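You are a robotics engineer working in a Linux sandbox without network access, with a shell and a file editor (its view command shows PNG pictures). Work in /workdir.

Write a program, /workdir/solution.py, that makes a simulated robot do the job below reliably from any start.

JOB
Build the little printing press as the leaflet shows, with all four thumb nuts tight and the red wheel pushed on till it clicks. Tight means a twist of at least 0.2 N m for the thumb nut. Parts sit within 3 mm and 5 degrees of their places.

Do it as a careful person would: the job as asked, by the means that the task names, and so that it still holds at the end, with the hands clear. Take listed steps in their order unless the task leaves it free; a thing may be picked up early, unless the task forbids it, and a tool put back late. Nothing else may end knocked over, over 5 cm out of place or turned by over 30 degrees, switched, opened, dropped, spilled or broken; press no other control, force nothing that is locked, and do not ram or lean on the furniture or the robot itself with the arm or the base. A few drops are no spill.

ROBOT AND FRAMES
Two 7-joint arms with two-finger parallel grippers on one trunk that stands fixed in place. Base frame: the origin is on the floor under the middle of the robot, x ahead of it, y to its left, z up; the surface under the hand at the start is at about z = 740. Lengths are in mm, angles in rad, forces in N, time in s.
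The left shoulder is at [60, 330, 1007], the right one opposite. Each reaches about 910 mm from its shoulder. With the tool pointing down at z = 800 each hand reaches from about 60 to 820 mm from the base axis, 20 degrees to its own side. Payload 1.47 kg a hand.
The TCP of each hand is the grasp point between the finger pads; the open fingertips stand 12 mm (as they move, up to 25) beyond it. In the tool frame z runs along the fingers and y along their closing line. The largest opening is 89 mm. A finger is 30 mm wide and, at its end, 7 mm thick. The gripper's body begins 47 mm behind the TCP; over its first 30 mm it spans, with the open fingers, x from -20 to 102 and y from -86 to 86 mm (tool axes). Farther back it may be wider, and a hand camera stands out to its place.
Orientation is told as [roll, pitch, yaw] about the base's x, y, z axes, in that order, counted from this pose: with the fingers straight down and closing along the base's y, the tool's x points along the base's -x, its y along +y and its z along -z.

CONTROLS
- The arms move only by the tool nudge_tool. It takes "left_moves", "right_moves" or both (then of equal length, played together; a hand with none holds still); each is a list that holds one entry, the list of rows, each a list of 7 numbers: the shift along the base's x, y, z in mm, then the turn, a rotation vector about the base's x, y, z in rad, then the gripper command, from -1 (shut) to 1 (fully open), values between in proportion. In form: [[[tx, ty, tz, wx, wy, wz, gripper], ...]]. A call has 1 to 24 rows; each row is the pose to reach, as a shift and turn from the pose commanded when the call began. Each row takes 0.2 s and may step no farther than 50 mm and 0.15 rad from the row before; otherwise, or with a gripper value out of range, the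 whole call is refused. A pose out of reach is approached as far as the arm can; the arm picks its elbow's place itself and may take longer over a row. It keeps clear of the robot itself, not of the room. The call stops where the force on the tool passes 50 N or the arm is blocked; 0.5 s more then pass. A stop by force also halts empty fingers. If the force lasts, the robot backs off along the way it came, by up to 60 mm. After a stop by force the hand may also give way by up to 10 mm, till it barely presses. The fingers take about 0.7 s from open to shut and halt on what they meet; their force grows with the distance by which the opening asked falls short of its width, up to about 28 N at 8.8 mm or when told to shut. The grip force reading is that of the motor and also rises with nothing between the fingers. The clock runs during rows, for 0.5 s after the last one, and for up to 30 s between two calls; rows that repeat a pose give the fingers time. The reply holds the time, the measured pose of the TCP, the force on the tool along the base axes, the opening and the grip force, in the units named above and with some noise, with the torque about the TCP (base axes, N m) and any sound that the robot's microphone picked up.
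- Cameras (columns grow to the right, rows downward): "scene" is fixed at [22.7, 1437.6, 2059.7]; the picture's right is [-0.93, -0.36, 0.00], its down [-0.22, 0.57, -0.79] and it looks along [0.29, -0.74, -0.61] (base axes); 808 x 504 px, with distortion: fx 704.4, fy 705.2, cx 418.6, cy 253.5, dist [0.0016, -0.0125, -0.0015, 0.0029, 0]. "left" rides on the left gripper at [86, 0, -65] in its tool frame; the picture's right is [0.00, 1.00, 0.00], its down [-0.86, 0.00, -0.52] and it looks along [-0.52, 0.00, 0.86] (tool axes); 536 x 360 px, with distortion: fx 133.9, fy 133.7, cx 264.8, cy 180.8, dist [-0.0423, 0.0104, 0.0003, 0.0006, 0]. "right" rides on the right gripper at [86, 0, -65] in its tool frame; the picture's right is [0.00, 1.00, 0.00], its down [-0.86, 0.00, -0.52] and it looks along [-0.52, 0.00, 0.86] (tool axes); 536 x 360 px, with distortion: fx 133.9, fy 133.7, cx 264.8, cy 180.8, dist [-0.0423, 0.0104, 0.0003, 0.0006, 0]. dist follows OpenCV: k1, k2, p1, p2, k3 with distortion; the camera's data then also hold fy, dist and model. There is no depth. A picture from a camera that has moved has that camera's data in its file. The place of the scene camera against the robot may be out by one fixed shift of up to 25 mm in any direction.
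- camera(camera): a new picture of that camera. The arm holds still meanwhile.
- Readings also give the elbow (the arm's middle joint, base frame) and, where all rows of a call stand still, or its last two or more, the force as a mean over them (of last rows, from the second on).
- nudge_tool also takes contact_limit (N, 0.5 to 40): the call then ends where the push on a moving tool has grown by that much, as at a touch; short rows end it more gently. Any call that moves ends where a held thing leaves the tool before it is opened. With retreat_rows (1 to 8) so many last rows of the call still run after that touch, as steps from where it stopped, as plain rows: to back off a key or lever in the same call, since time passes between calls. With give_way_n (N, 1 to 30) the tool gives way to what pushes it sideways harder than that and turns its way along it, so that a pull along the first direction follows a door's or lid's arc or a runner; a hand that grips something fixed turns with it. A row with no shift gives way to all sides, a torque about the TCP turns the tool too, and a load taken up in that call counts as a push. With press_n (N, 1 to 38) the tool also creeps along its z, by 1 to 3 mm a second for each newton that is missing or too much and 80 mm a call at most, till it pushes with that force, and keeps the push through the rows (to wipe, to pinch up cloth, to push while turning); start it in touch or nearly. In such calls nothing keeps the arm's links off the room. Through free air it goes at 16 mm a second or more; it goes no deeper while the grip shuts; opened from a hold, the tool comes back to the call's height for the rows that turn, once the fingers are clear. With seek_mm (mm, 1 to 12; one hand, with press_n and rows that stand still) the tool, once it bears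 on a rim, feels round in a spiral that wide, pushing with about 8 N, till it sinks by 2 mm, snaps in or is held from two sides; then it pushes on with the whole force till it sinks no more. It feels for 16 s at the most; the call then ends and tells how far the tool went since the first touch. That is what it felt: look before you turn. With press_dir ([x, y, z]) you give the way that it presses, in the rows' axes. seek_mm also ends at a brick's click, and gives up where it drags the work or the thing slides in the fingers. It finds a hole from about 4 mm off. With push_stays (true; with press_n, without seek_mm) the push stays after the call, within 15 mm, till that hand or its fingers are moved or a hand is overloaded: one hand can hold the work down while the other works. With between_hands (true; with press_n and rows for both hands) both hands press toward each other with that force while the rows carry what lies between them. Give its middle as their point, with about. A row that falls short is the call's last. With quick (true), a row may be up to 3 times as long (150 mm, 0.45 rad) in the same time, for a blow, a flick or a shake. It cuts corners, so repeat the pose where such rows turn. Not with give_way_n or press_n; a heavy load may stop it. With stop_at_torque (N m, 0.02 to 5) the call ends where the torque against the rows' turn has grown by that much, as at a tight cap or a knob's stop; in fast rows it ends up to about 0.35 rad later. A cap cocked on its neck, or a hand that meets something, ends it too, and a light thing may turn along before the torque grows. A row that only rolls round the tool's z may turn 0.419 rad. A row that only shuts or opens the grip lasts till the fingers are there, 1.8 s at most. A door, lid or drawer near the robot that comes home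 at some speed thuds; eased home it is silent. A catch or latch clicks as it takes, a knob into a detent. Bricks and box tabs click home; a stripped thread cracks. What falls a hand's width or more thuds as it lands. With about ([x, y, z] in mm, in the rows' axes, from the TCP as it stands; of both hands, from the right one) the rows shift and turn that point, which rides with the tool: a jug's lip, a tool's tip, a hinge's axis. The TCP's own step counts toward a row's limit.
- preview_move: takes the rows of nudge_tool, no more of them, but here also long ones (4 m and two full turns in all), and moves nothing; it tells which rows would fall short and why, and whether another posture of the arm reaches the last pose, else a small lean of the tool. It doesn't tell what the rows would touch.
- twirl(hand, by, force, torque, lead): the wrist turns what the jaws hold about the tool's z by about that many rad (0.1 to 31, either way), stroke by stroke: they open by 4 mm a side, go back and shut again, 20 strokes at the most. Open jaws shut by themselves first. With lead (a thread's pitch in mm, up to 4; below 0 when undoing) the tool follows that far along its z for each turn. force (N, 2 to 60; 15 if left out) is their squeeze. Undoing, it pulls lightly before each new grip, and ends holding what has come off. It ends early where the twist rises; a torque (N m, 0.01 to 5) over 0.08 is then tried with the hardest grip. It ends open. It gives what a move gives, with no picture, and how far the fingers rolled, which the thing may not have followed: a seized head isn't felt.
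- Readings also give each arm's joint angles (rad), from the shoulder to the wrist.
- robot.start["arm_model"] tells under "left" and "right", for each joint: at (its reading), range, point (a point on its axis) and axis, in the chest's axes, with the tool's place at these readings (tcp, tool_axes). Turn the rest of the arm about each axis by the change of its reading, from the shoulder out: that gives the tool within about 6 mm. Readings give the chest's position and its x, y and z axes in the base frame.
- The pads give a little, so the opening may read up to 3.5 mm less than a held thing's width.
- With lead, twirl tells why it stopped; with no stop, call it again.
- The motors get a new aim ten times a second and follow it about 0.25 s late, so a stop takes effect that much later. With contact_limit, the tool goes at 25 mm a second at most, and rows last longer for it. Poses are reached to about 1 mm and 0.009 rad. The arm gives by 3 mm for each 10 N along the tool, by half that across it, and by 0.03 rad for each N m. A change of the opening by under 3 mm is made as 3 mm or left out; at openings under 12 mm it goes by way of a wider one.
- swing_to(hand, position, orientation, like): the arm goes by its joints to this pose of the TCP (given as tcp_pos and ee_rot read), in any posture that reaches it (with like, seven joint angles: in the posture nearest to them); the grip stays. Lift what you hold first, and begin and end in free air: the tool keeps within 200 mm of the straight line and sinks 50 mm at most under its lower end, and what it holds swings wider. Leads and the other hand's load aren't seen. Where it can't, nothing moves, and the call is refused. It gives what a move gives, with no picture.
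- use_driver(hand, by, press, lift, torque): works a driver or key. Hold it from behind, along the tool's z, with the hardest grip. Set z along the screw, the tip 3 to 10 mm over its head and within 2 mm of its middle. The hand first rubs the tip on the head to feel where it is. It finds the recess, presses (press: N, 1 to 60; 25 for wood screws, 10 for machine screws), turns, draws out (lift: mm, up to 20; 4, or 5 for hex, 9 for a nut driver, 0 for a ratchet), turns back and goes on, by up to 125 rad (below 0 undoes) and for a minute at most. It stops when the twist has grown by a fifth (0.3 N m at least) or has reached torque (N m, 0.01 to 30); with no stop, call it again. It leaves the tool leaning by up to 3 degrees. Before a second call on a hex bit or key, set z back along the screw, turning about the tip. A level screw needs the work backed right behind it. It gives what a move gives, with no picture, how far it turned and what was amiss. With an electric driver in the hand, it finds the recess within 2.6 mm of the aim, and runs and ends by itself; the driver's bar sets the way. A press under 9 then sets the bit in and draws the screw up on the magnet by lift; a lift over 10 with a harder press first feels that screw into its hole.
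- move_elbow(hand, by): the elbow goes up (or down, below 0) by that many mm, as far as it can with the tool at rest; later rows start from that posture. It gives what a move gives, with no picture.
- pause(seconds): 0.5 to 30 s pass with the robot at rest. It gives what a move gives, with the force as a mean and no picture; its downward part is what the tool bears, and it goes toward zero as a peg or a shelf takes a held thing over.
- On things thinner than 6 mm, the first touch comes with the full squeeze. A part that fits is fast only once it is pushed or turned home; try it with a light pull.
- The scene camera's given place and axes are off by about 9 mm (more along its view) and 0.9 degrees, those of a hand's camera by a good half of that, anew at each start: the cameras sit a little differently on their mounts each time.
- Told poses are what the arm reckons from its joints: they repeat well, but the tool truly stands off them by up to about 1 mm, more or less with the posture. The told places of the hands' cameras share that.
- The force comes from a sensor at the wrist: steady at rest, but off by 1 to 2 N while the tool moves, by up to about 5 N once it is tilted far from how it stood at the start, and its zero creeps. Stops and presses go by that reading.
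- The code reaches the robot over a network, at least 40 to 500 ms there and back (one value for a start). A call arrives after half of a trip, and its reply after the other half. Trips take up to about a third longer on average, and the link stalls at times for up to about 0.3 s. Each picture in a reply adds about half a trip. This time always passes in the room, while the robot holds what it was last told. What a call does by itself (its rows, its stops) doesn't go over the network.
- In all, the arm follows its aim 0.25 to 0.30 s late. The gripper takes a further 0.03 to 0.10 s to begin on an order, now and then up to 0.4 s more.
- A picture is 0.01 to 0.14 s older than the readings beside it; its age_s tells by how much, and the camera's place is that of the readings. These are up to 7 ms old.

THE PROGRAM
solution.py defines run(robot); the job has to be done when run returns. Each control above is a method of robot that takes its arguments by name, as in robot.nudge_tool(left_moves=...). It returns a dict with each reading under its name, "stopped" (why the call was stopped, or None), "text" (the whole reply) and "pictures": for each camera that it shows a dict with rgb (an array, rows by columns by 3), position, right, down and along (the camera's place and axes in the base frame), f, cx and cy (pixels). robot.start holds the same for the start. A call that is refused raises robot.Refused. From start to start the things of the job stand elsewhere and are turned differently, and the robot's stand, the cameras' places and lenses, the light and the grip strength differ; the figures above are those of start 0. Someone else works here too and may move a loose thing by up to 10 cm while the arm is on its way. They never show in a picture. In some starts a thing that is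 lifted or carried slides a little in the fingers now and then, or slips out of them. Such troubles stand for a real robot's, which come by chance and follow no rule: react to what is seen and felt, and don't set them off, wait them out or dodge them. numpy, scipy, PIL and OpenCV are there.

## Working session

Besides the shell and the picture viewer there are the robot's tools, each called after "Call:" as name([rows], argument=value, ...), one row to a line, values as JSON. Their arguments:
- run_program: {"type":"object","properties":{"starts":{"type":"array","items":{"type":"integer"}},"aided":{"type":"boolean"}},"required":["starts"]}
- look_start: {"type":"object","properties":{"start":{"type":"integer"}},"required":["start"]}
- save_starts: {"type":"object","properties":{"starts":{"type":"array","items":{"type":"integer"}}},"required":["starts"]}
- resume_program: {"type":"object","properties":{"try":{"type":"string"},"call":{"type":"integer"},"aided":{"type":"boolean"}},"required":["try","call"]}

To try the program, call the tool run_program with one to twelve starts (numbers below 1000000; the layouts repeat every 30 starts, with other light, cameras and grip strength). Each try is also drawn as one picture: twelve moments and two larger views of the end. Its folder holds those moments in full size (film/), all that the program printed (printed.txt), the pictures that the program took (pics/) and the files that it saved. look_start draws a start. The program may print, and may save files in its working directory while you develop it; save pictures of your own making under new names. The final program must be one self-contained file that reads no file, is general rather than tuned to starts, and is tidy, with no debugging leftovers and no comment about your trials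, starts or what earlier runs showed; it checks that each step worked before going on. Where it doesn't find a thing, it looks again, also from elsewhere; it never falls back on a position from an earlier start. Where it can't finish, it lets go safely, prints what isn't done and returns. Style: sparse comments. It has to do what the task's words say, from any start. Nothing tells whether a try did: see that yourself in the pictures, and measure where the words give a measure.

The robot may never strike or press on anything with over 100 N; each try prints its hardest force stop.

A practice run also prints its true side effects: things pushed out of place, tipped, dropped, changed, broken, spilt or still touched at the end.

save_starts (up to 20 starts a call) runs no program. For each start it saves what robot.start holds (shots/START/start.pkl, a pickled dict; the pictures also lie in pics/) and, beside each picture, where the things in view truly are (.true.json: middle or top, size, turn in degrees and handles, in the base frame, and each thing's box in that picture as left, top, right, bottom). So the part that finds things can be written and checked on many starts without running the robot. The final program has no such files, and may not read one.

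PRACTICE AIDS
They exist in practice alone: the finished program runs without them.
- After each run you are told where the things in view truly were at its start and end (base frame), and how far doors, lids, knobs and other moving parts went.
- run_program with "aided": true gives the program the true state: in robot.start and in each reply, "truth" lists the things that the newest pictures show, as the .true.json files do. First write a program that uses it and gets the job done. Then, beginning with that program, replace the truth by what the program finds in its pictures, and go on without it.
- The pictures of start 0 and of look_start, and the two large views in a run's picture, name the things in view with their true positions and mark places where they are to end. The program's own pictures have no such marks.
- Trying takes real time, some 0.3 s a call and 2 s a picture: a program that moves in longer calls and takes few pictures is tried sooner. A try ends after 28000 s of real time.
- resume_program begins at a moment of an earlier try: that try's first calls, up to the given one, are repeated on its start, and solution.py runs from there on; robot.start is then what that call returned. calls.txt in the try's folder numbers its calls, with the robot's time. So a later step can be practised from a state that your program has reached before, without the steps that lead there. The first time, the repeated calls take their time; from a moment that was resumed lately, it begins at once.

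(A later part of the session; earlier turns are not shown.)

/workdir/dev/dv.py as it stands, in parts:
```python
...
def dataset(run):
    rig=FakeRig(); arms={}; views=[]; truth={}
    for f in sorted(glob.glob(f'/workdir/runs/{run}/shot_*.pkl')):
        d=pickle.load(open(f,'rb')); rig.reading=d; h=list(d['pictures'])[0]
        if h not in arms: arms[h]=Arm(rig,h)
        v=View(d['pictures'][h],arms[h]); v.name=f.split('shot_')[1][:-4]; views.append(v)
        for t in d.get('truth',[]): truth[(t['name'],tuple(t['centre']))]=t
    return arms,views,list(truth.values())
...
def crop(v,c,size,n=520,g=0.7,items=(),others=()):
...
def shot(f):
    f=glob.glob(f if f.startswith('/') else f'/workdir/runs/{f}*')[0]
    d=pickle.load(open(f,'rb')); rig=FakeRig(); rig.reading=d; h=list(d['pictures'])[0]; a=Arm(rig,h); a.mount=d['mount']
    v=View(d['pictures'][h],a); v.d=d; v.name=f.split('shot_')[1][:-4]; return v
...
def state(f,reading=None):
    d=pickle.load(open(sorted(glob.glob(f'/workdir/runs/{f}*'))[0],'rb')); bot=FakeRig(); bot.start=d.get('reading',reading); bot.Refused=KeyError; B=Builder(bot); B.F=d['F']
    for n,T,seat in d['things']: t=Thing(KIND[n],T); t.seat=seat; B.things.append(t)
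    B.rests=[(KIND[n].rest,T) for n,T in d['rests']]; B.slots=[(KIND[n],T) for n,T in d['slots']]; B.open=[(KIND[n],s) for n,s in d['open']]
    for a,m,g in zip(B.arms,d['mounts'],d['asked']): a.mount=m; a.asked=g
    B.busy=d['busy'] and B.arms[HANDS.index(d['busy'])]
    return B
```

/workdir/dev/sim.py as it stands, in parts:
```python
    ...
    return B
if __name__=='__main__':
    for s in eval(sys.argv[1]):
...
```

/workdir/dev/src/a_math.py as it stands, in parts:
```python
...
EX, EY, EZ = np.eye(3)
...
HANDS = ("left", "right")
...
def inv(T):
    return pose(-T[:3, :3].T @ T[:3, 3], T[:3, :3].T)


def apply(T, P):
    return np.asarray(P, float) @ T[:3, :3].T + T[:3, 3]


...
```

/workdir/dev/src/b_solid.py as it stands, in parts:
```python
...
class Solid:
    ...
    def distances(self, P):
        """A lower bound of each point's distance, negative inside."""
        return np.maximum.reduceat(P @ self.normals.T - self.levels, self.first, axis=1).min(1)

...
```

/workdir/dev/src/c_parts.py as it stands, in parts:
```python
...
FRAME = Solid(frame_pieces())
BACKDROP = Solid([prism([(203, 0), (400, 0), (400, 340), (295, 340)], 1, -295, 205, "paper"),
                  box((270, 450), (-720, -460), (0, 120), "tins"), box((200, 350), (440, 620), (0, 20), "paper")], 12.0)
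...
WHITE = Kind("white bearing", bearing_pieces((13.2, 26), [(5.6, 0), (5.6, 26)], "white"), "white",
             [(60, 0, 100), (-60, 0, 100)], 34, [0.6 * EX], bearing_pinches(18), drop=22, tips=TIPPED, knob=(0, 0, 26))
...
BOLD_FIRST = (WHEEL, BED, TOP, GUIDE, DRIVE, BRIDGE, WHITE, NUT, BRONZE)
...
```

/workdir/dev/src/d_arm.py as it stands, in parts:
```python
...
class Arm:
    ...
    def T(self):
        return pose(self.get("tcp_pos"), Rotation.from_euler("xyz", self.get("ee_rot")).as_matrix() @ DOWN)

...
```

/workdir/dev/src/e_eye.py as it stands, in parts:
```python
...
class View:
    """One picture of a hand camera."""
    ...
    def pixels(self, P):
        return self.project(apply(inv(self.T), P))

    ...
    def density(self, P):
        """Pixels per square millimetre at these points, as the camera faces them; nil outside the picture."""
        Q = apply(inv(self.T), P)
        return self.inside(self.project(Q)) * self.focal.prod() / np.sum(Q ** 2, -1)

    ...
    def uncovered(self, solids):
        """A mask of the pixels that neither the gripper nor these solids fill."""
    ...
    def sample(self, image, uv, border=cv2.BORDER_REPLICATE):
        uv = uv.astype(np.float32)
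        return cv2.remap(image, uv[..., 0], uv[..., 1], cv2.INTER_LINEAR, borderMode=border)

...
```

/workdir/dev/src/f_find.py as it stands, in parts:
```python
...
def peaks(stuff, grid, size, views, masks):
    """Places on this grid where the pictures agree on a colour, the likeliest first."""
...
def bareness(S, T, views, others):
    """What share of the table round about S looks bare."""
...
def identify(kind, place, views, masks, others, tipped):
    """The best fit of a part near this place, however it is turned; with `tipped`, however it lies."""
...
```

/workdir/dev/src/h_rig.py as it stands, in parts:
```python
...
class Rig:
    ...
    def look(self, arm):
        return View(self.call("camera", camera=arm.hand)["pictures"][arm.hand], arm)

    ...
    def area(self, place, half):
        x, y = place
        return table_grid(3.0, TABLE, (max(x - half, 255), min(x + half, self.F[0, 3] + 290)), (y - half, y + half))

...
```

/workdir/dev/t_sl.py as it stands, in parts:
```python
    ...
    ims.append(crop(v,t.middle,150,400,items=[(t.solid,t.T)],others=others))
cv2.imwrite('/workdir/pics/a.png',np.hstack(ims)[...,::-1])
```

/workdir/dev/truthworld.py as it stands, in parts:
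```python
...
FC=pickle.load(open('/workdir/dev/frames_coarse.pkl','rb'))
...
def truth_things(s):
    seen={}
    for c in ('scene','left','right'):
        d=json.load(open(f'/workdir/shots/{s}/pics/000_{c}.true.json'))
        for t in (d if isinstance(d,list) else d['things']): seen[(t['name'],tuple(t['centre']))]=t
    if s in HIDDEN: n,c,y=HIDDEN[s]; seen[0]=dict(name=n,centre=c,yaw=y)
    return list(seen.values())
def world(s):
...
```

Call:
run_program(starts=[63,65,68,70,74,79,81,85], aided=true)

```text
start 63: the program ran to its end; ended at 3542 s after 1233 calls; force stops 1, the hardest at 50 N; side effects: none; picture: runs/026_start63/film.png
truly, at the start (base frame, mm): bronze bearing middle [542.0, -218.0, 750.0], turned -16.0 degrees; white bearing middle [533.0, -322.0, 753.0], turned 101.0 degrees; black bridge middle [459.0, -202.0, 753.0], turned 136.0 degrees; bronze bearing middle [400.0, -35.0, 750.0], turned 135.0 degrees; white bearing middle [345.0, -299.0, 753.0], turned 137.0 degrees; black bridge middle [537.0, -475.0, 753.0], turned -96.0 degrees; drive roller middle [653.0, 111.0, 766.0], turned -96.0 degrees; dark top roller middle [675.0, 185.0, 768.0], turned -96.0 degrees; orange guide roller middle [682.0, 251.0, 757.0], turned -96.0 degrees; orange guide roller middle [687.0, 301.0, 757.0], turned -96.0 degrees; brown press bed middle [692.0, -329.0, 765.0], turned -168.0 degrees; thumb nut middle [786.0, -109.0, 747.0], turned 160.0 degrees; thumb nut middle [484.0, 28.0, 747.0], turned 85.0 degrees; thumb nut middle [449.0, -114.0, 747.0], turned 141.0 degrees; thumb nut middle [475.0, 109.0, 747.0], turned 60.0 degrees; red hand wheel middle [813.0, 112.0, 798.0], turned -72.0 degrees
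truly, at the end (base frame, mm): bronze bearing middle [590.0, -100.0, 801.0], turned -90.0 degrees; white bearing middle [710.0, -100.0, 853.0], turned -90.0 degrees; black bridge middle [710.0, -100.0, 881.0], turned -90.0 degrees; white bearing middle [590.0, -100.0, 853.0], turned 90.0 degrees; black bridge middle [589.0, -99.0, 881.0], turned -90.0 degrees; drive roller middle [637.0, -100.0, 804.0], turned -90.0 degrees; dark top roller middle [651.0, -100.0, 848.0], turned 90.0 degrees; orange guide roller middle [651.0, -20.0, 813.0], turned 90.0 degrees; orange guide roller middle [649.0, -180.0, 813.0], turned -90.0 degrees; brown press bed middle [651.0, -98.0, 833.0], turned -90.0 degrees; thumb nut middle [710.0, -142.0, 883.0], turned -39.0 degrees; thumb nut middle [590.0, -58.0, 883.0], turned -89.0 degrees; thumb nut middle [590.0, -142.0, 883.0], turned -98.0 degrees; thumb nut middle [710.0, -58.0, 883.0], turned 3.0 degrees; red hand wheel middle [561.0, -100.0, 804.0], turned -90.0 degrees
Not finished: the bed does not stay in the middle.
Not done: centring the bed

start 65: the program ran to its end; ended at 1586 s after 590 calls; force stops 0; side effects: none; picture: runs/026_start65/film.png
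truly, at the start (base frame, mm): bronze bearing middle [446.0, -203.0, 750.0], turned -134.0 degrees; white bearing middle [445.0, -476.0, 753.0], turned -100.0 degrees; black bridge middle [668.0, -622.0, 753.0], turned 124.0 degrees; bronze bearing middle [512.0, -288.0, 750.0], turned -3.0 degrees; white bearing middle [502.0, -462.0, 753.0], turned -20.0 degrees; black bridge middle [602.0, -369.0, 753.0], turned -116.0 degrees; drive roller middle [642.0, 69.0, 766.0], turned -105.0 degrees; dark top roller middle [674.0, 138.0, 768.0], turned -105.0 degrees; orange guide roller middle [692.0, 203.0, 757.0], turned -105.0 degrees; orange guide roller middle [705.0, 251.0, 757.0], turned -105.0 degrees; brown press bed middle [747.0, -423.0, 767.0], turned -104.0 degrees; thumb nut middle [483.0, 119.0, 747.0], turned 42.0 degrees; thumb nut middle [524.0, -193.0, 747.0], turned 84.0 degrees; thumb nut middle [414.0, -60.0, 747.0], turned -4.0 degrees; red hand wheel middle [833.0, 67.0, 798.0], turned -80.0 degrees
truly, at the end (base frame, mm): bronze bearing middle [590.0, -150.0, 801.0], turned -90.0 degrees; white bearing middle [590.0, -150.0, 853.0], turned -90.0 degrees; black bridge middle [710.0, -149.0, 881.0], turned 90.0 degrees; black bridge middle [590.0, -149.0, 881.0], turned 89.0 degrees; dark top roller middle [650.0, -150.0, 848.0], turned -90.0 degrees; orange guide roller middle [650.0, -230.0, 813.0], turned 90.0 degrees; orange guide roller middle [651.0, -70.0, 813.0], turned 90.0 degrees; brown press bed middle [649.0, -149.0, 833.0], turned -90.0 degrees; thumb nut middle [710.0, -192.0, 883.0], turned 161.0 degrees; thumb nut middle [590.0, -108.0, 883.0], turned 38.0 degrees; thumb nut middle [590.0, -192.0, 883.0], turned 74.0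 degrees; thumb nut middle [710.0, -108.0, 883.0], turned -102.0 degrees; red hand wheel middle [561.0, -150.0, 804.0], turned -90.0 degrees

start 68: the program ran to its end; ended at 1805 s after 640 calls; force stops 0; side effects: none; picture: runs/026_start68/film.png
truly, at the start (base frame, mm): bronze bearing middle [606.0, -368.0, 750.0], turned -107.0 degrees; white bearing middle [426.0, -305.0, 753.0], turned -125.0 degrees; black bridge middle [502.0, -524.0, 753.0], turned 148.0 degrees; bronze bearing middle [491.0, -87.0, 750.0], turned -137.0 degrees; white bearing middle [551.0, -607.0, 753.0], turned -58.0 degrees; black bridge middle [638.0, -594.0, 753.0], turned 80.0 degrees; drive roller middle [654.0, 96.0, 766.0], turned -101.0 degrees; dark top roller middle [682.0, 167.0, 768.0], turned -101.0 degrees; orange guide roller middle [695.0, 232.0, 757.0], turned -101.0 degrees; orange guide roller middle [704.0, 282.0, 757.0], turned -101.0 degrees; brown press bed middle [728.0, -390.0, 767.0], turned -84.0 degrees; thumb nut middle [416.0, 42.0, 747.0], turned 10.0 degrees; thumb nut middle [878.0, 169.0, 747.0], turned -93.0 degrees; thumb nut middle [539.0, -21.0, 747.0], turned -6.0 degrees; thumb nut middle [566.0, 198.0, 747.0], turned 117.0 degrees; red hand wheel middle [795.0, 7.0, 798.0], turned -89.0 degrees
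truly, at the end (base frame, mm): white bearing middle [590.0, -150.0, 853.0], turned -90.0 degrees; black bridge middle [710.0, -149.0, 881.0], turned -90.0 degrees; bronze bearing middle [590.0, -150.0, 801.0], turned -90.0 degrees; black bridge middle [591.0, -151.0, 881.0], turned 90.0 degrees; dark top roller middle [651.0, -150.0, 848.0], turned 90.0 degrees; orange guide roller middle [651.0, -70.0, 813.0], turned 90.0 degrees; orange guide roller middle [650.0, -230.0, 813.0], turned 90.0 degrees; brown press bed middle [651.0, -150.0, 833.0], turned -90.0 degrees; thumb nut middle [710.0, -108.0, 883.0], turned -19.0 degrees; thumb nut middle [590.0, -192.0, 883.0], turned 138.0 degrees; thumb nut middle [710.0, -192.0, 883.0], turned -162.0 degrees; thumb nut middle [590.0, -108.0, 883.0], turned -90.0 degrees; red hand wheel middle [561.0, -150.0, 804.0], turned -90.0 degrees

start 70: the program ran to its end; ended at 1636 s after 601 calls; force stops 0; side effects: none; picture: runs/026_start70/film.png
truly, at the start (base frame, mm): bronze bearing middle [566.0, -42.0, 750.0], turned -116.0 degrees; black bridge middle [478.0, -409.0, 753.0], turned 87.0 degrees; bronze bearing middle [521.0, -184.0, 750.0], turned -154.0 degrees; white bearing middle [566.0, -425.0, 753.0], turned 66.0 degrees; black bridge middle [527.0, -542.0, 753.0], turned -97.0 degrees; drive roller middle [675.0, 17.0, 766.0], turned -91.0 degrees; dark top roller middle [690.0, 91.0, 768.0], turned -91.0 degrees; orange guide roller middle [691.0, 158.0, 757.0], turned -91.0 degrees; orange guide roller middle [692.0, 208.0, 757.0], turned -91.0 degrees; brown press bed middle [775.0, -499.0, 763.0], turned 101.0 degrees; thumb nut middle [583.0, 289.0, 747.0], turned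 76.0 degrees; thumb nut middle [462.0, 85.0, 747.0], turned 157.0 degrees; thumb nut middle [477.0, 179.0, 747.0], turned -164.0 degrees; thumb nut middle [517.0, -108.0, 747.0], turned -76.0 degrees; red hand wheel middle [790.0, -130.0, 798.0], turned -70.0 degrees; roller rest middle [690.0, 106.0, 748.0], turned -91.0 degrees
truly, at the end (base frame, mm): black bridge middle [711.0, -201.0, 881.0], turned 90.0 degrees; bronze bearing middle [590.0, -200.0, 801.0], turned 90.0 degrees; white bearing middle [590.0, -199.0, 853.0], turned 90.0 degrees; black bridge middle [591.0, -200.0, 881.0], turned 90.0 degrees; dark top roller middle [650.0, -199.0, 848.0], turned -90.0 degrees; orange guide roller middle [649.0, -120.0, 813.0], turned 90.0 degrees; orange guide roller middle [650.0, -280.0, 813.0], turned 90.0 degrees; brown press bed middle [650.0, -201.0, 833.0], turned 90.0 degrees; thumb nut middle [590.0, -242.0, 883.0], turned -83.0 degrees; thumb nut middle [710.0, -242.0, 883.0], turned -4.0 degrees; thumb nut middle [710.0, -158.0, 883.0], turned -42.0 degrees; thumb nut middle [590.0, -158.0, 883.0], turned -38.0 degrees; red hand wheel middle [561.0, -200.0, 804.0], turned -90.0 degrees

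start 74: the program ran to its end; ended at 1896 s after 673 calls; force stops 1, the hardest at 50 N; side effects: none; picture: runs/026_start74/film.png
truly, at the start (base frame, mm): bronze bearing middle [517.0, -240.0, 750.0], turned -76.0 degrees; white bearing middle [761.0, -333.0, 753.0], turned -104.0 degrees; black bridge middle [805.0, -97.0, 753.0], turned 76.0 degrees; bronze bearing middle [530.0, 123.0, 750.0], turned -94.0 degrees; white bearing middle [488.0, -133.0, 753.0], turned 98.0 degrees; black bridge middle [357.0, -205.0, 753.0], turned 174.0 degrees; drive roller middle [677.0, 177.0, 766.0], turned -89.0 degrees; dark top roller middle [689.0, 253.0, 768.0], turned -89.0 degrees; orange guide roller middle [688.0, 320.0, 757.0], turned -89.0 degrees; orange guide roller middle [687.0, 370.0, 757.0], turned -89.0 degrees; brown press bed middle [646.0, -258.0, 767.0], turned -78.0 degrees; thumb nut middle [455.0, 104.0, 747.0], turned -92.0 degrees; thumb nut middle [375.0, 39.0, 747.0], turned 15.0 degrees; thumb nut middle [448.0, 303.0, 747.0], turned -16.0 degrees; red hand wheel middle [820.0, 193.0, 798.0], turned -85.0 degrees
truly, at the end (base frame, mm): bronze bearing middle [590.0, 0.0, 801.0], turned -90.0 degrees; white bearing middle [590.0, 0.0, 853.0], turned -89.0 degrees; black bridge middle [590.0, 0.0, 881.0], turned 90.0 degrees; white bearing middle [710.0, 0.0, 853.0], turned -90.0 degrees; black bridge middle [709.0, 1.0, 881.0], turned -90.0 degrees; drive roller middle [637.0, 0.0, 804.0], turned -90.0 degrees; dark top roller middle [650.0, 0.0, 848.0], turned 90.0 degrees; orange guide roller middle [650.0, -80.0, 813.0], turned -90.0 degrees; orange guide roller middle [650.0, 80.0, 813.0], turned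 -90.0 degrees; brown press bed middle [651.0, 0.0, 833.0], turned -90.0 degrees; thumb nut middle [590.0, 42.0, 883.0], turned 88.0 degrees; thumb nut middle [590.0, -42.0, 883.0], turned 158.0 degrees; thumb nut middle [710.0, 42.0, 883.0], turned -119.0 degrees; thumb nut middle [710.0, -42.0, 883.0], turned -43.0 degrees; red hand wheel middle [561.0, 0.0, 804.0], turned -90.0 degrees

start 79: the program ran to its end; ended at 1295 s after 601 calls; force stops 0; side effects: none; picture: runs/026_start79/film.png
truly, at the start (base frame, mm): bronze bearing middle [533.0, -229.0, 750.0], turned 31.0 degrees; white bearing middle [583.0, -161.0, 753.0], turned 17.0 degrees; black bridge middle [530.0, -65.0, 753.0], turned 81.0 degrees; bronze bearing middle [632.0, -233.0, 750.0], turned 59.0 degrees; white bearing middle [550.0, -488.0, 753.0], turned -8.0 degrees; black bridge middle [510.0, -378.0, 753.0], turned 56.0 degrees; drive roller middle [629.0, 169.0, 766.0], turned -94.0 degrees; dark top roller middle [649.0, 242.0, 768.0], turned -94.0 degrees; orange guide roller middle [654.0, 309.0, 757.0], turned -94.0 degrees; orange guide roller middle [658.0, 359.0, 757.0], turned -94.0 degrees; brown press bed middle [785.0, -346.0, 767.0], turned -88.0 degrees; thumb nut middle [495.0, 262.0, 747.0], turned 34.0 degrees; thumb nut middle [565.0, 42.0, 747.0], turned -21.0 degrees; thumb nut middle [777.0, 316.0, 747.0], turned 127.0 degrees; thumb nut middle [544.0, 289.0, 747.0], turned -20.0 degrees; red hand wheel middle [812.0, 54.0, 798.0], turned -87.0 degrees
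truly, at the end (base frame, mm): white bearing middle [760.0, -50.0, 853.0], turned 90.0 degrees; black bridge middle [530.0, -65.0, 753.0], turned 81.0 degrees; bronze bearing middle [640.0, -50.0, 801.0], turned -90.0 degrees; white bearing middle [550.0, -488.0, 753.0], turned -8.0 degrees; black bridge middle [510.0, -378.0, 753.0], turned 56.0 degrees; drive roller middle [686.0, -50.0, 804.0], turned -90.0 degrees; dark top roller middle [701.0, -49.0, 848.0], turned 90.0 degrees; orange guide roller middle [701.0, -130.0, 813.0], turned 90.0 degrees; orange guide roller middle [699.0, 30.0, 813.0], turned -90.0 degrees; brown press bed middle [700.0, -50.0, 833.0], turned -90.0 degrees; thumb nut middle [495.0, 262.0, 747.0], turned 34.0 degrees; thumb nut middle [565.0, 42.0, 747.0], turned -21.0 degrees; thumb nut middle [777.0, 316.0, 747.0], turned 127.0 degrees; thumb nut middle [544.0, 289.0, 747.0], turned -20.0 degrees; red hand wheel middle [401.0, 13.0, 792.0], turned -90.0 degrees
Not finished: no white bearing can be taken.
Not done: white bearing 2, bridge 1, bridge 2, thumb nut 1, thumb nut 2, thumb nut 3, thumb nut 4, wheel 1

start 81: the program ran to its end; ended at 1818 s after 629 calls; force stops 0; side effects: none; picture: runs/026_start81/film.png
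truly, at the start (base frame, mm): bronze bearing middle [800.0, -343.0, 750.0], turned 173.0 degrees; white bearing middle [393.0, -150.0, 753.0], turned 91.0 degrees; black bridge middle [503.0, -56.0, 753.0], turned -110.0 degrees; bronze bearing middle [509.0, -267.0, 750.0], turned 160.0 degrees; white bearing middle [515.0, -348.0, 753.0], turned 165.0 degrees; black bridge middle [572.0, -566.0, 753.0], turned 28.0 degrees; drive roller middle [670.0, 85.0, 766.0], turned -92.0 degrees; dark top roller middle [687.0, 160.0, 768.0], turned -92.0 degrees; orange guide roller middle [689.0, 227.0, 757.0], turned -92.0 degrees; orange guide roller middle [691.0, 277.0, 757.0], turned -92.0 degrees; brown press bed middle [679.0, -359.0, 767.0], turned -80.0 degrees; thumb nut middle [478.0, 205.0, 747.0], turned -120.0 degrees; thumb nut middle [510.0, -151.0, 747.0], turned 57.0 degrees; thumb nut middle [390.0, -78.0, 747.0], turned -152.0 degrees; thumb nut middle [507.0, 87.0, 747.0], turned -9.0 degrees; red hand wheel middle [816.0, 112.0, 798.0], turned -103.0 degrees
truly, at the end (base frame, mm): bronze bearing middle [590.0, -100.0, 801.0], turned 90.0 degrees; white bearing middle [590.0, -100.0, 853.0], turned 90.0 degrees; black bridge middle [710.0, -100.0, 881.0], turned 90.0 degrees; black bridge middle [590.0, -99.0, 881.0], turned 90.0 degrees; dark top roller middle [650.0, -100.0, 848.0], turned -90.0 degrees; orange guide roller middle [651.0, -180.0, 813.0], turned 90.0 degrees; orange guide roller middle [650.0, -20.0, 813.0], turned 90.0 degrees; brown press bed middle [650.0, -101.0, 833.0], turned -90.0 degrees; thumb nut middle [710.0, -58.0, 883.0], turned 83.0 degrees; thumb nut middle [590.0, -142.0, 883.0], turned 105.0 degrees;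 thumb nut middle [710.0, -142.0, 883.0], turned -38.0 degrees; thumb nut middle [590.0, -58.0, 883.0], turned 170.0 degrees; red hand wheel middle [561.0, -99.0, 804.0], turned -90.0 degrees
Not finished: the hand was held up.
Not done: wheel 1

start 85: the program ran to its end; ended at 1638 s after 571 calls; force stops 1, the hardest at 50 N; side effects: none; picture: runs/026_start85/film.png
truly, at the start (base frame, mm): bronze bearing middle [530.0, 61.0, 750.0], turned 152.0 degrees; white bearing middle [467.0, -337.0, 753.0], turned 99.0 degrees; black bridge middle [438.0, -145.0, 753.0], turned 63.0 degrees; bronze bearing middle [503.0, -256.0, 750.0], turned 90.0 degrees; white bearing middle [567.0, -456.0, 753.0], turned -60.0 degrees; black bridge middle [602.0, -270.0, 753.0], turned -103.0 degrees; drive roller middle [668.0, 200.0, 766.0], turned -92.0 degrees; dark top roller middle [685.0, 274.0, 768.0], turned -92.0 degrees; orange guide roller middle [688.0, 341.0, 757.0], turned -92.0 degrees; orange guide roller middle [690.0, 391.0, 757.0], turned -92.0 degrees; brown press bed middle [736.0, -314.0, 767.0], turned -105.0 degrees; thumb nut middle [509.0, 290.0, 747.0], turned -99.0 degrees; thumb nut middle [536.0, -26.0, 747.0], turned -108.0 degrees; thumb nut middle [510.0, 133.0, 747.0], turned 95.0 degrees; red hand wheel middle [804.0, 179.0, 798.0], turned -86.0 degrees
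truly, at the end (base frame, mm): white bearing middle [590.0, 0.0, 853.0], turned 90.0 degrees; black bridge middle [710.0, -1.0, 881.0], turned -90.0 degrees; bronze bearing middle [590.0, 0.0, 801.0], turned 90.0 degrees; white bearing middle [710.0, 0.0, 853.0], turned -90.0 degrees; black bridge middle [590.0, 1.0, 881.0], turned -90.0 degrees; drive roller middle [637.0, 0.0, 804.0], turned -90.0 degrees; dark top roller middle [651.0, 0.0, 848.0], turned 90.0 degrees; orange guide roller middle [649.0, -80.0, 813.0], turned -90.0 degrees; orange guide roller middle [649.0, 80.0, 813.0], turned -90.0 degrees; brown press bed middle [650.0, -1.0, 833.0], turned -90.0 degrees; thumb nut middle [590.0, 42.0, 883.0], turned 98.0 degrees; thumb nut middle [710.0, -42.0, 883.0], turned -81.0 degrees; thumb nut middle [590.0, -42.0, 883.0], turned 170.0 degrees; thumb nut middle [710.0, 42.0, 883.0], turned 35.0 degrees; red hand wheel middle [561.0, -1.0, 804.0], turned -90.0 degrees
```

```bash
cd /workdir/dev; cat summ.py; python summ.py 026 | cut -c1-170 | awk '/^==/{n=0} n++<14'
```

```text
import sys,glob,re
import numpy as np
def nums(t): return [float(x) for x in re.findall(r'-?\d+\.?\d*',t)]
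for pat in sys.argv[1:]:
  for run in sorted(glob.glob(f'/workdir/runs/{pat}*')):
    L=open(run+'/log.txt').read().splitlines(); print('==',run.split('/')[-1],L[-1][:60]); ctx=''; stops=0; t0=0; tt=[]
    for l in L:
        if not re.match(r'\s*\d+\s+\d+ ',l): print('   ',l[:150]); continue
        n,t,rest=l.split(None,2); w=rest.split()[0]; say=None
        if w in('mount','push_home','tighten','centre_bed','end;'):
            if stops>3: print(f'  {n} {ctx}: {stops} stops')
            stops=0; ctx=rest.split('@')[0]
        if w=='tighten': t0=int(n)
        if w=='tight': tt.append(int(n)-t0)
        if w=='creep' and 'STOP' in rest: stops+=1
        if w in('!!','..','search','forget','shift','rake','bed','F','near','put_back','make_room','slid') and not(w=='..' and 'snap' in rest): say=rest
        if w=='..' and 'snap' in rest: say='snap'
        if w=='examine' and (nums(rest)[0]<0.12 or max(map(abs,nums(rest)[1:4]))>3): say=rest
        if w=='load':
            v=nums(rest)
            if v[0]<0.35 or max(map(abs,v[1:4]))>2.2 or max(map(abs,v[4:7]))>2.5 or len(v)>7 and max(map(abs,v[7:10]))>1.8: say=rest
        if w=='gauge':
            v=nums(rest)
            if max(map(abs,v[:3]))>3 and 'white' not in ctx or v[3]+0.1*v[4]<0.3 or len(v)>5 and max(map(abs,v[5:8]))>2.4 and 'white' not in ctx: say=rest
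        if say: print(f'  {n} {ctx}: {say[:150]}')
    print('  tighten calls',tt)
== 026_start63 1233   3542 end; cpu 77
  27 : F [650.31 -99.26 740.03] -0.01 16 things []
  27 : shift
  27 : rake thumb nut@[ 787. -109.  748.]
  44 : examine 0.52 [-3.6 -7.2 -0.1 -0.  -0.   0.2] truth-est [ 0.6  0.2 -0.5]
  53 : put_back left
  60 : shift
  67 : examine 0.53 [-4.8 -7.2  0.   0.   0.   1. ] truth-est [-0.7 -0.4 -0.5]
  67 : !! Trouble the thumb nut lies otherwise
  67 : shift
  84 : shift
  105 mount bronze bearing 0: gauge [-0.5 -0.3 -4.2] 0.63 2.6 truth-est [-0.3 -0.7 -0.1]
  205 mount bed 0: gauge [-0.4  3.  -0.8] 0.61 2.7 truth-est [-0.3  3.3 -0. ]
  216 mount top roller 0: load 0.3 [-0.1  0.  -0.1 -0.  -0.  -0.1] truth-est [-0.3  0.2  0.6]
== 026_start65  590   1586 end; cpu 46
  27 : F [ 649.84 -150.44  740.06] -0.04 16 things []
  27 : shift
  42 : shift
  63 mount bronze bearing 0: gauge [-0.6  0.3 -3.9] 0.54 2.6 truth-est [0.1 0.5 0. ]
  185 mount top roller 0: slid [ -3.6   0.1 108. ] truth-est [-0.3  1.3 -0.1]
  217 push_home white bearing: slid [  1.8   0.1 108. ] truth-est [-1.7  0.3 -0.1]
  297 mount thumb nut 0: 5 stops
  572 push_home wheel: snap
  574 push_home wheel: !! Trouble the hand was held up
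  575 push_home wheel: gauge [ 4.5 -0.3  0.8] 0.45 2.9 truth-est [ 3.8 -0.6 -0.2]
  576 push_home wheel: !! Trouble the arm was stopped on its way up
  577 push_home wheel: gauge [ 4.5 -0.4  1.1] 0.45 3.0 truth-est [ 3.8 -0.6 -0.2]
  589 centre_bed: bed [  0.    0.9   0.    0.2  -0.  180. ] truth-est [-0.9  0.5 -0.1]
== 026_start68  640   1805 end; cpu 38
  27 : F [ 649.56 -149.33  739.95] 0.02 16 things []
  27 : shift
  46 mount bronze bearing 0: gauge [-0.4  0.3 -4.2] 0.61 2.4 truth-est [ 0.5 -0.7  0. ]
  152 mount top roller 0: load 0.3 [-0.5  0.  -0.  -0.  -0.3 -0. ] truth-est [-1.9  0.7  0. ]
  166 mount top roller 0: slid [ -4.7  -0.4 108. ] truth-est [ 1.2 -0.3  0.1]
  205 mount white bearing 0: 10 stops
  222 push_home white bearing: slid [  0.6  -0.6 108. ] truth-est [-0.1 -0.1  0.1]
  476 mount thumb nut 3: load 0.53 [-0.1 -0.1 -0.  -0.   0.1  0. ] truth-est [ 0.3  2.6 -0.8]
  547 tighten thumb nut: !! Trouble the thumb nut does not get tight
  548 tighten thumb nut: gauge [-1.1  0.8 -4.6] 0.77 2.5 truth-est [-0.4  0.9 -4.4]
  589 mount wheel 0: examine 0.08 [ 1.5 -0.7  0.   0.  -0.1 -0.6] truth-est [-2.5  0.1  0.8]
  602 mount wheel 0: gauge [ 3.4  0.1 -0.1] 0.55 2.6 truth-est [ 3.2 -0.6  0.1]
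  622 push_home wheel: snap
== 026_start70  601   1636 end; cpu 40
  29 : F [ 650.01 -199.98  740.  ] -0.0 16 things []
  29 : shift
  43 : shift
  63 mount bronze bearing 0: gauge [-0.6 -0.1 -3.7] 0.52 2.1 truth-est [-0.1 -0.   0.1]
  116 mount guide roller 0: load 0.68 [-0.7  0.   3.3  0.1  1.3  0. ] truth-est [-0.2 -0.2  0.8]
  122 mount guide roller 1: shift
  195 mount top roller 0: slid [ -4.4   0.7 108. ] truth-est [ 0.4 -0.7 -0. ]
  228 push_home white bearing: slid [  0.8   0.6 108. ] truth-est [-0.8  0.4 -0. ]
  287 mount thumb nut 0: examine 0.02 [ 0.3 -0.8  0.4  0.  -0.  -0. ] truth-est [ 0.1 -0.3 -1.1]
  487 mount thumb nut 3: 4 stops
  571 push_home wheel: snap
  573 push_home wheel: !! Trouble the hand was held up
  574 push_home wheel: gauge [ 4.5 -0.5  0.4] 0.47 2.8 truth-est [ 3.7 -1.  -0.1]
== 026_start74  673   1896 end; cpu 55
  29 : F [650.01  -0.54 739.98] -0.07 16 things []
  29 : shift
  42 : shift
  63 : shift
  84 mount bronze bearing 0: gauge [-0.5 -0.1 -3.3] 0.55 2.8 truth-est [-0.   0.6  0. ]
  158 mount guide roller 0: 9 stops
  217 mount top roller 0: slid [ -3.9   0.3 108. ] truth-est [-0.2 -0.8  0. ]
  255 push_home white bearing: slid [  1.3   0.3 108. ] truth-est [-1.4  0.2  0. ]
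  466 mount thumb nut 2: !! Trouble the thumb nut slipped
  466 mount thumb nut 2: forget thumb nut@[370. -60. 776.]
  473 mount thumb nut 2: near [370. -60.] ['thumb nut@[ 362. -100.  748.] lie180 truth-est [-0.5 -0.3 -0.6]'] missing []
  534 mount thumb nut 3: shift
  548 mount thumb nut 3: forget thumb nut@[430.  -1. 762.]
== 026_start79  601   1294 end; cpu 82
  29 : F [700.53 -48.44 739.95] 0.04 16 things []
  29 : shift
  40 mount bronze bearing 0: load 0.59 [-2.8  0.4 -0.6 -0.1 -5.6  0.2] truth-est [-0.6 -0.2  1.3]
  74 mount bronze bearing 0: load 0.46 [-0.3  0.1 -0.1  0.   0.  -0. ] truth-est [-0.3  0.6  2.1]
  126 mount bronze bearing 0: !! Trouble the bronze bearing does not go in
  126 mount bronze bearing 0: put_back right
  129 mount bronze bearing 0: load 0.71 [ 3.6  0.1 -0.3  0.3  7.4 -0.1] truth-est [-0.4 -1.1 -0.2]
  133 mount bronze bearing 0: 39 stops
  154 mount bronze bearing 0: gauge [-0.6  0.3 -4.4] 0.58 2.9 truth-est [-0.5 -1.6 -0. ]
  262 mount top roller 0: load 0.28 [-0.4  0.2 -0.1  0.  -0.2  0.1] truth-est [ 0.3 -0.6  0.4]
  278 mount top roller 0: slid [ -4.8  -0.9 108. ] truth-est [ 0.3 -0.6  0.1]
  281 mount white bearing 0: forget white bearing@[ 872. -204.  753.]
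  281 mount white bearing 0: !! Trouble the white bearing is not where it was
== 026_start81  629   1818 end; cpu 49
  27 : F [ 650.02 -100.36  739.97] -0.03 16 things []
  27 : shift
  169 mount top roller 0: slid [ -4.3  -0.7 108. ] truth-est [0.2 0.1 0. ]
  206 mount white bearing 0: 9 stops
  223 push_home white bearing: slid [  0.9  -0.7 108. ] truth-est [0.  1.1 0. ]
  228 mount white bearing 1: forget white bearing@[ 393. -150.  753.]
  228 mount white bearing 1: !! Trouble the white bearing is not where it was
  235 mount white bearing 1: near [ 393. -150.] ['thumb nut@[ 510. -151.  747.] lie0 truth-est [ 0.3 -0.3 -0.3]', 'thumb nut@[390. -78. 747.] lie0 truth-est [-0.1  0.2 -0
  243 mount white bearing 1: slid [  1.6  -0.4 108. ] truth-est [-0.7  0.8  0. ]
  323 mount thumb nut 0: 5 stops
  583 push_home wheel: snap
  585 push_home wheel: !! Trouble the hand was held up
  586 push_home wheel: gauge [ 4.1 -0.5  1.3] 0.47 2.9 truth-est [ 3.7 -0.7 -0. ]
== 026_start85  571   1638 end; cpu 44
  29 : F [649.76  -0.03 739.9 ] -0.06 16 things []
  29 : shift
  51 mount bronze bearing 0: gauge [-0.6 -0.1 -4.2] 0.55 2.6 truth-est [0.2 0.1 0.1]
  164 mount top roller 0: slid [ -4.4   0.8 108. ] truth-est [ 0.7 -0.8  0.1]
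  199 push_home white bearing: slid [  1.    0.8 108. ] truth-est [0.3 0.2 0.1]
  447 mount thumb nut 3: load 0.61 [ -4.8   0.3   1.2  -0.  -10.2   0. ] truth-est [1.4 0.7 2.9]
  477 mount thumb nut 3: 12 stops
  523 mount wheel 0: examine 0.06 [ 1.3  0.6  0.4  0.  -0.  -0.2] truth-est [-0.5 -0.2  0.2]
  555 push_home wheel: snap
  557 push_home wheel: !! Trouble the hand was held up
  558 push_home wheel: gauge [ 4.2 -0.4  0.9] 0.42 2.9 truth-est [ 4.  -1.1  0.1]
  560 push_home wheel: .. nudge_tool stop= stopped in row 9 (left hand): the force on the tool passed its limit at 50 N (the readings are from after the stop); the comman
  560 push_home wheel: !! Trouble the hand was held up
```

```bash
cd /workdir/runs; awk '/centre_bed/{p=1} p' 026_start63/log.txt | cut -c1-200 | head -42; echo; awk '$1>=281' 026_start79/log.txt | cut -c1-230 | head -50
```

```text
 669   2135 centre_bed
 673   2145   frame [-0.1 -0.2  0.1]
 673   2145   gauge [-0.2  3.4 -0.3] 0.58 2.4 truth-est [-0.3  3.3 -0. ]
 673   2145   slide bed@[650. -96. 833.] 20
 673   2145     take <left bed@[650. -96. 833.] w12 gap36 d36 [ 0. -0. -0.]->[ 0. -0. -0.]> 0
 676   2153       swing left
 678   2161       creep [-0.2 -0.8  0.1] [0.2 0.  0.1] 
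 679   2162       held gap 12.0 truth-est [-0.3 -0.2 -0. ]
 682   2169     slid [ 0.5  2.3 82. ] truth-est [-0.8 -0.1 -0. ]
 685   2174   frame [ 0.  -0.2 -0. ]
 685   2174   gauge [-0.2  0.5 -0.2] 0.59 2.4 truth-est [-0.8 -0.1 -0. ]
 685   2174   slide bed@[651. -96. 833.] 20
 685   2174     take <left bed@[651. -96. 833.] w12 gap36 d36 [ 0. -0. -0.]->[ 0. -0. -0.]> 0
 688   2185       creep [ 0.8  0.3 -0.2] [0.2 0.2 0.1] 
 689   2187       held gap 12.0 truth-est [-0.8  0.4 -0. ]
 692   2194     slid [ 0.3  1.9 82. ] truth-est [-0.6  0.4 -0. ]
 695   2199   frame [-0.1 -0.3 -0.1]
 695   2199   gauge [ 0.1  1.1 -0.2] 0.59 2.4 truth-est [-0.6  0.4 -0. ]
 695   2199   slide bed@[651. -96. 833.] 20
 695   2199     take <left bed@[651. -96. 833.] w12 gap36 d36 [ 0. -0. -0.]->[ 0. -0. -0.]> 0
 698   2210       creep [ 0.1 -0.4 -0.5] [0.2 0.  0.1] 
 699   2212       held gap 12.0 truth-est [-0.6 -0.7 -0. ]
 702   2219     slid [ 0.4  2.3 82. ] truth-est [-0.7 -0.  -0. ]
 705   2224   frame [-0.3 -0.2 -0.2]
 705   2224   gauge [ 0.2  0.2 -0.2] 0.61 2.4 truth-est [-0.7 -0.  -0. ]
 705   2224   slide bed@[651. -97. 833.] 20
 705   2224     take <left bed@[651. -97. 833.] w12 gap36 d36 [ 0. -0. -0.]->[ 0. -0. -0.]> 0
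 708   2235       creep [0.5 0.6 0.2] [0.  0.  0.1] 
 709   2237       held gap 12.0 truth-est [ 0.3 -0.2 -0. ]
 712   2244     slid [ 0.6  1.7 82. ] truth-est [ 0.1  0.5 -0. ]
 712   2244   !! Trouble the bed does not stay in the middle
 712   2244 centre_bed
 715   2249   frame [-0.3 -0.2  0. ]
 715   2249   gauge [ 0.3  0.8 -0.2] 0.61 2.3 truth-est [ 0.1  0.5 -0. ]
 715   2249   slide bed@[651. -97. 833.] 20
 715   2249     take <left bed@[651. -97. 833.] w12 gap36 d36 [ 0. -0. -0.]->[ 0. -0. -0.]> 0
 718   2260       creep [ 0.3  0.  -0.1] [0.  0.2 0. ] 
 719   2262       held gap 12.0 truth-est [ 0.1 -0.3 -0. ]
 722   2269     slid [ 0.6  2.3 82. ] truth-est [ 0.1  0.  -0. ]
 725   2274   frame [0. 0. 0.]
 725   2274   gauge [ 0.3  0.1 -0.2] 0.61 2.4 truth-est [ 0.1  0.  -0. ]
 725   2274   slide bed@[651. -97. 833.] 20

 281    561     forget white bearing@[ 872. -204.  753.]
 281    561     !! Trouble the white bearing is not where it was
 281    561 search_near [ 872. -204.]
 286    571   swing right
 290    578   near [ 872. -204.] ['white bearing@[ 878. -277.  759.] lie171 truth-est [-294.6  115.8   -5.7]'] missing []
 290    578 slide top roller@[696. -49. 848.] 10
 290    578   take <right top roller@[696. -49. 848.] w40 gap64 d64 [   0.   -5. -180.]->[   0.   -5. -180.]> 0
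 293    593     creep [ 0.1  0.2 -0.1] [ 0.2 -0.1  0.4] 
 294    595     held gap 40.0 truth-est [ 0.3 -0.6  0.1]
 298    602   slid [ -4.7  -0.9 108. ] truth-est [ 0.2 -0.6  0.1]
 298    602 mount white bearing 0
 298    602   take <right white bearing@[ 583. -160.  753.] w18.7 gap43 d22 [  13.  -38. -161.]->[ 40.  -0. -90.]>
 301    608     swing right
 303    610     examine 0.62 [ 0.   0.4 -0.1 -0.   0.  -0.5] truth-est [ 0.1 -1.7  0.3]
 304    616     creep [-0.1  0.   0.4] [0.  0.  0.2] 
 306    619     held gap 18.9 truth-est [ 0.1 -0.7 28.3]
 306    619   set_in <right white bearing@[ 583. -159.  753.] w18.7 gap43 d22 [  12.  -38. -162.]->[ 40.  -0. -90.]> 0
 310    628     load 0.64 [-0.4  0.1 -0.1  0.  -0.1  0. ] truth-est [-0.6 -1.2  1. ]
 310    628     frame [ 0.2 -0.4 -0.5]
 313    633     creep [ 0.2 -0.3  5.5] [0.1 0.3 0.7] STOP
 315    636     creep [0.6 0.5 5.7] [ 0.4 -0.2  1. ] STOP
 317    639     creep [-0.2 -0.3  0.7] [ 0.7 -1.1  0.8] 
 320    643 frame [ 0.3 -0.3 -0.3]
 320    643 gauge [-0.2 -0.3 -0.4] 0.82 3.0 truth-est [-0.4 -1.6 -0. ]
 320    643 push_home white bearing@[760. -48. 853.]
 320    643   push right [   0.  -15. -180.]
 323    649   swing right
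 325    654   creep [-0.1  0.8  2.1] [ 0.2 -0.1  2.6] 
 332    664   pushed
 332    664 slide top roller@[696. -49. 848.] 10
 332    664   take <right top roller@[696. -49. 848.] w40 gap64 d64 [   0.   -5. -180.]->[   0.   -5. -180.]> 0
 336    674     creep [ 0.9 -0.4  0.1] [ 0.2  0.  -0.2] 
 337    676     held gap 40.0 truth-est [ 0.2 -1.6  0.1]
 340    683   slid [  0.7  -1.  108. ] truth-est [-1.2 -0.5  0.1]
 340    683 mount white bearing 1
 340    683   shift
 340    683     take <right white bearing@[ 878. -277.  759.] w30.0 gap54 d10 [-10. -53. 179.]->[  0. -40.   0.]>
 343    688       swing right
 345    691       examine 0.13 [-0.1  0.8  0.   0.   0.   3.8] truth-est [-117.6  225.9   94.3]
 347    698       creep [-0.3 -0.2  2.7] [-1.7 -0.1  3.1] 
 350    703       forget white bearing@[ 878. -276.  759.]
 350    703       !! Trouble the white bearing was missed
 350    703 search_near [ 878. -276.]
 353    710   swing right
 359    719   near [ 878. -276.] ['white bearing@[ 893. -285.  756.] lie93 truth-est [-132.6  234.6   97. ]'] missing []
 359    719 slide top roller@[701. -49. 848.] 10
 359    719   take <right top roller@[701. -49. 848.] w40 gap64 d64 [   0.   -5. -180.]->[   0.   -5. -180.]> 0
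 362    733     creep [-0.4  0.5  0.2] [-0.3 -0.2  0. ] 
 363    735     held gap 40.0 truth-est [-1.2 -0.5  0.1]
 367    742   slid [  1.7  -0.8 108. ] truth-est [-1.2 -0.7  0.1]
```

```bash
cd /workdir/dev; export OMP_NUM_THREADS=1 OPENBLAS_NUM_THREADS=1
cat > t_w.py <<'E'
from dv import *
def views_of(run,lo,hi,mounts):
    V=[]
    for f in sorted(glob.glob(f'/workdir/runs/{run}/shot_*.pkl')):
        n=int(f.split('shot_')[1][:4])
        if lo<=n<=hi:
            v=shot(f); v.arm.mount=mounts[HANDS.index(v.arm.hand)]; V.append(v)
    return V
if __name__=='__main__':
    B=state('026_start79/state_0029'); V=views_of('026_start79',0,29,[a.mount for a in B.arms])
    others=[(FRAME,B.F),(BACKDROP,B.F)]+[(t.solid,t.T) for t in B.things if t.kind in BOLD_FIRST[:6]]
    masks={v:v.uncovered(others) for v in V}
    for p in itertools.islice(peaks('white',B.area(B.F[:2,3],690)+13*EZ,20,V,masks.values()),8):
        f=identify(WHITE,p,V,masks,others,False)
        print(p,f.T[:3,3].round(),'sup %.2f col %.2f px %d mark %.2f bare %.2f'%(f.support,f.colour,f.pixels,f.mark,bareness(WHITE.solid,f.T,f.views,others)),round(BACKDROP.distances(apply(inv(B.F),p[None]))[0]))
    ims=[]
    for c in ((872,-204,753),(550,-488,753)):
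        for v in sorted(V,key=lambda v:-v.density(np.array([c],float))[0])[:2]: ims.append(crop(v,c,220,330))
    cv2.imwrite('/workdir/pics/a.png',np.hstack(ims)[...,::-1])
E
python t_w.py
```

```text
[ 879.   -177.44  753.  ] [ 881. -168.  740.] sup 0.20 col 2.99 px 827 mark -0.00 bare 0.71 27
[879.   -54.44 753.  ] [878. -69. 740.] sup 0.15 col 2.95 px 778 mark -0.05 bare 0.54 27
[ 876.   -150.44  753.  ] [ 881. -168.  740.] sup 0.20 col 2.99 px 827 mark -0.00 bare 0.72 30
[ 582.   -159.44  753.  ] [ 583. -160.  740.] sup 0.58 col 2.87 px 976 mark 0.38 bare 0.99 314
[ 876.   -204.44  753.  ] [ 877. -181.  740.] sup 0.22 col 2.93 px 809 mark 0.02 bare 0.62 30
[879.   -81.44 753.  ] [878. -69. 740.] sup 0.15 col 2.95 px 778 mark -0.05 bare 0.54 27
[ 876.   -114.44  753.  ] [ 882. -123.  740.] sup 0.21 col 2.45 px 806 mark 0.01 bare 0.61 30
[ 876.   -276.44  753.  ] [ 875. -278.  740.] sup 0.26 col 2.85 px 635 mark 0.06 bare 0.51 30
```

View /workdir/pics/a.png

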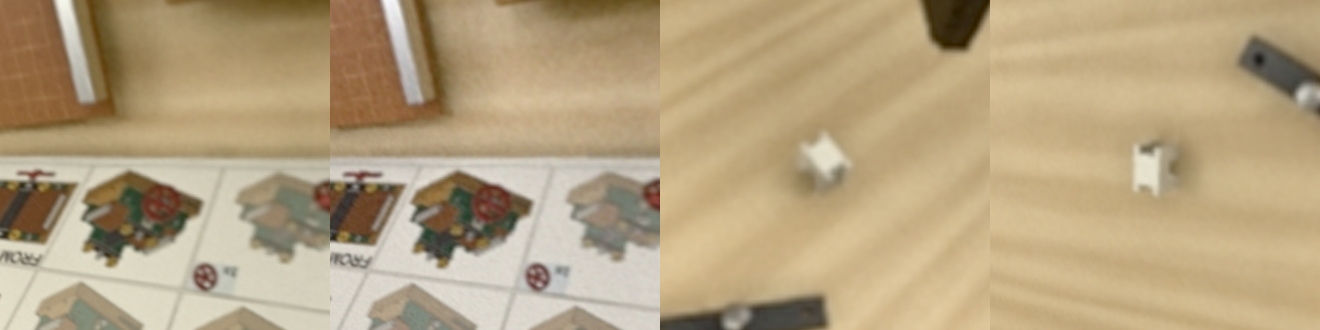

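```bash
cd /workdir/dev; export OMP_NUM_THREADS=1 OPENBLAS_NUM_THREADS=1; cat t_leaf.py | cut -c1-220 | head -30; python - <<'E'
from truthworld import *
import collections
names=collections.Counter(t['name'] for s in range(30) for t in truth_things(s)); print(names)
print([(s,round(FC[s][0]),round(FC[s][1])) for s in range(30)])
E
```

```text
from dv import *
ims=[]
for run in ['009_start0','009_start1','011_start2','011_start4','011_start5','011_start7','011_start9','011_start12','011_start17','011_start18','011_start22','011_start28']:
    cal=pickle.load(open('cal.pkl','rb'))
    arms,views,truth=dataset(run)
    for h in arms: arms[h].mount=cal[(run,h)][1]
    F=cal[(run,'right')][0]
    v=[v for v in views if 'right_cal' in v.name][-1]
    res=2.5
    X,Y=np.meshgrid(np.arange(400,-350,-res),np.arange(520,-520,-res),indexing='ij')
    P=np.stack([X+F[0,3],Y+F[1,3],0*X+740],-1)
    uv=v.project(apply(inv(v.T),P))
    im=gam((v.sample(v.rgb,uv)*255).astype(np.uint8))
    for x in (200,250): im[int((400-x)/res),::2]=(255,0,0)
    for y in (-200,0,200): im[::2,int((520-y)/res)]=(255,0,0)
    ims.append(im)
sheet(ims,4)
Counter({'thumb nut': 117, 'black bridge': 60, 'orange guide roller': 60, 'bronze bearing': 59, 'white bearing': 59, 'drive roller': 30, 'dark top roller': 30, 'brown press bed': 30, 'red hand wheel': 30, 'roller rest': 5})
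[(0, 654, -98), (1, 650, -146), (2, 653, -203), (3, 658, -102), (4, 654, 4), (5, 656, -155), (6, 655, -309), (7, 655, -104), (8, 648, -153), (9, 656, -6), (10, 653, -201), (11, 658, -102), (12, 703, -108), (13, 656, 4), (14, 654, -5), (15, 650, -105), (16, 657, 102), (17, 658, -52), (18, 657, -2), (19, 706, -51), (20, 648, -98), (21, 642, -101), (22, 656, 3), (23, 658, -55), (24, 651, -153), (25, 653, 3), (26, 661, -148), (27, 652, -104), (28, 658, -198), (29, 659, -47)]
```

```bash
cd /workdir/dev; export OMP_NUM_THREADS=1 OPENBLAS_NUM_THREADS=1; cat > t_leaf2.py <<'E'
from truthworld import *
ims=[]
for s in range(30):
    rig,arms,F,things=world(s); a=arms[1]; v=View(rig.reading['pictures'][a.hand],a); res=2.5
    X,Y=np.meshgrid(np.arange(990,770,-res),np.arange(400,-400,-res),indexing='ij')
    P=np.stack([X,Y+F[1,3],0*X+740],-1)
    im=gam((v.sample(v.rgb,v.pixels(P))*255).astype(np.uint8))
    im[int((990-F[0,3]-203)/res),::3]=(255,0,0)
    for y in (-295,205): im[::3,int((400-y)/res)]=(255,0,0)
    cv2.putText(im,f'{s} {F[0,3]:.0f} {F[1,3]:.0f}',(2,82),0,0.4,(0,0,255)); ims.append(np.pad(im,((0,2),(0,2),(0,0))))
ims+= [ims[0]*0]*2
cv2.imwrite('/workdir/pics/a.png',np.vstack([np.hstack(ims[k:k+4]) for k in range(0,32,4)])[...,::-1])
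E
python t_leaf2.py
```

```text
(no output)
```

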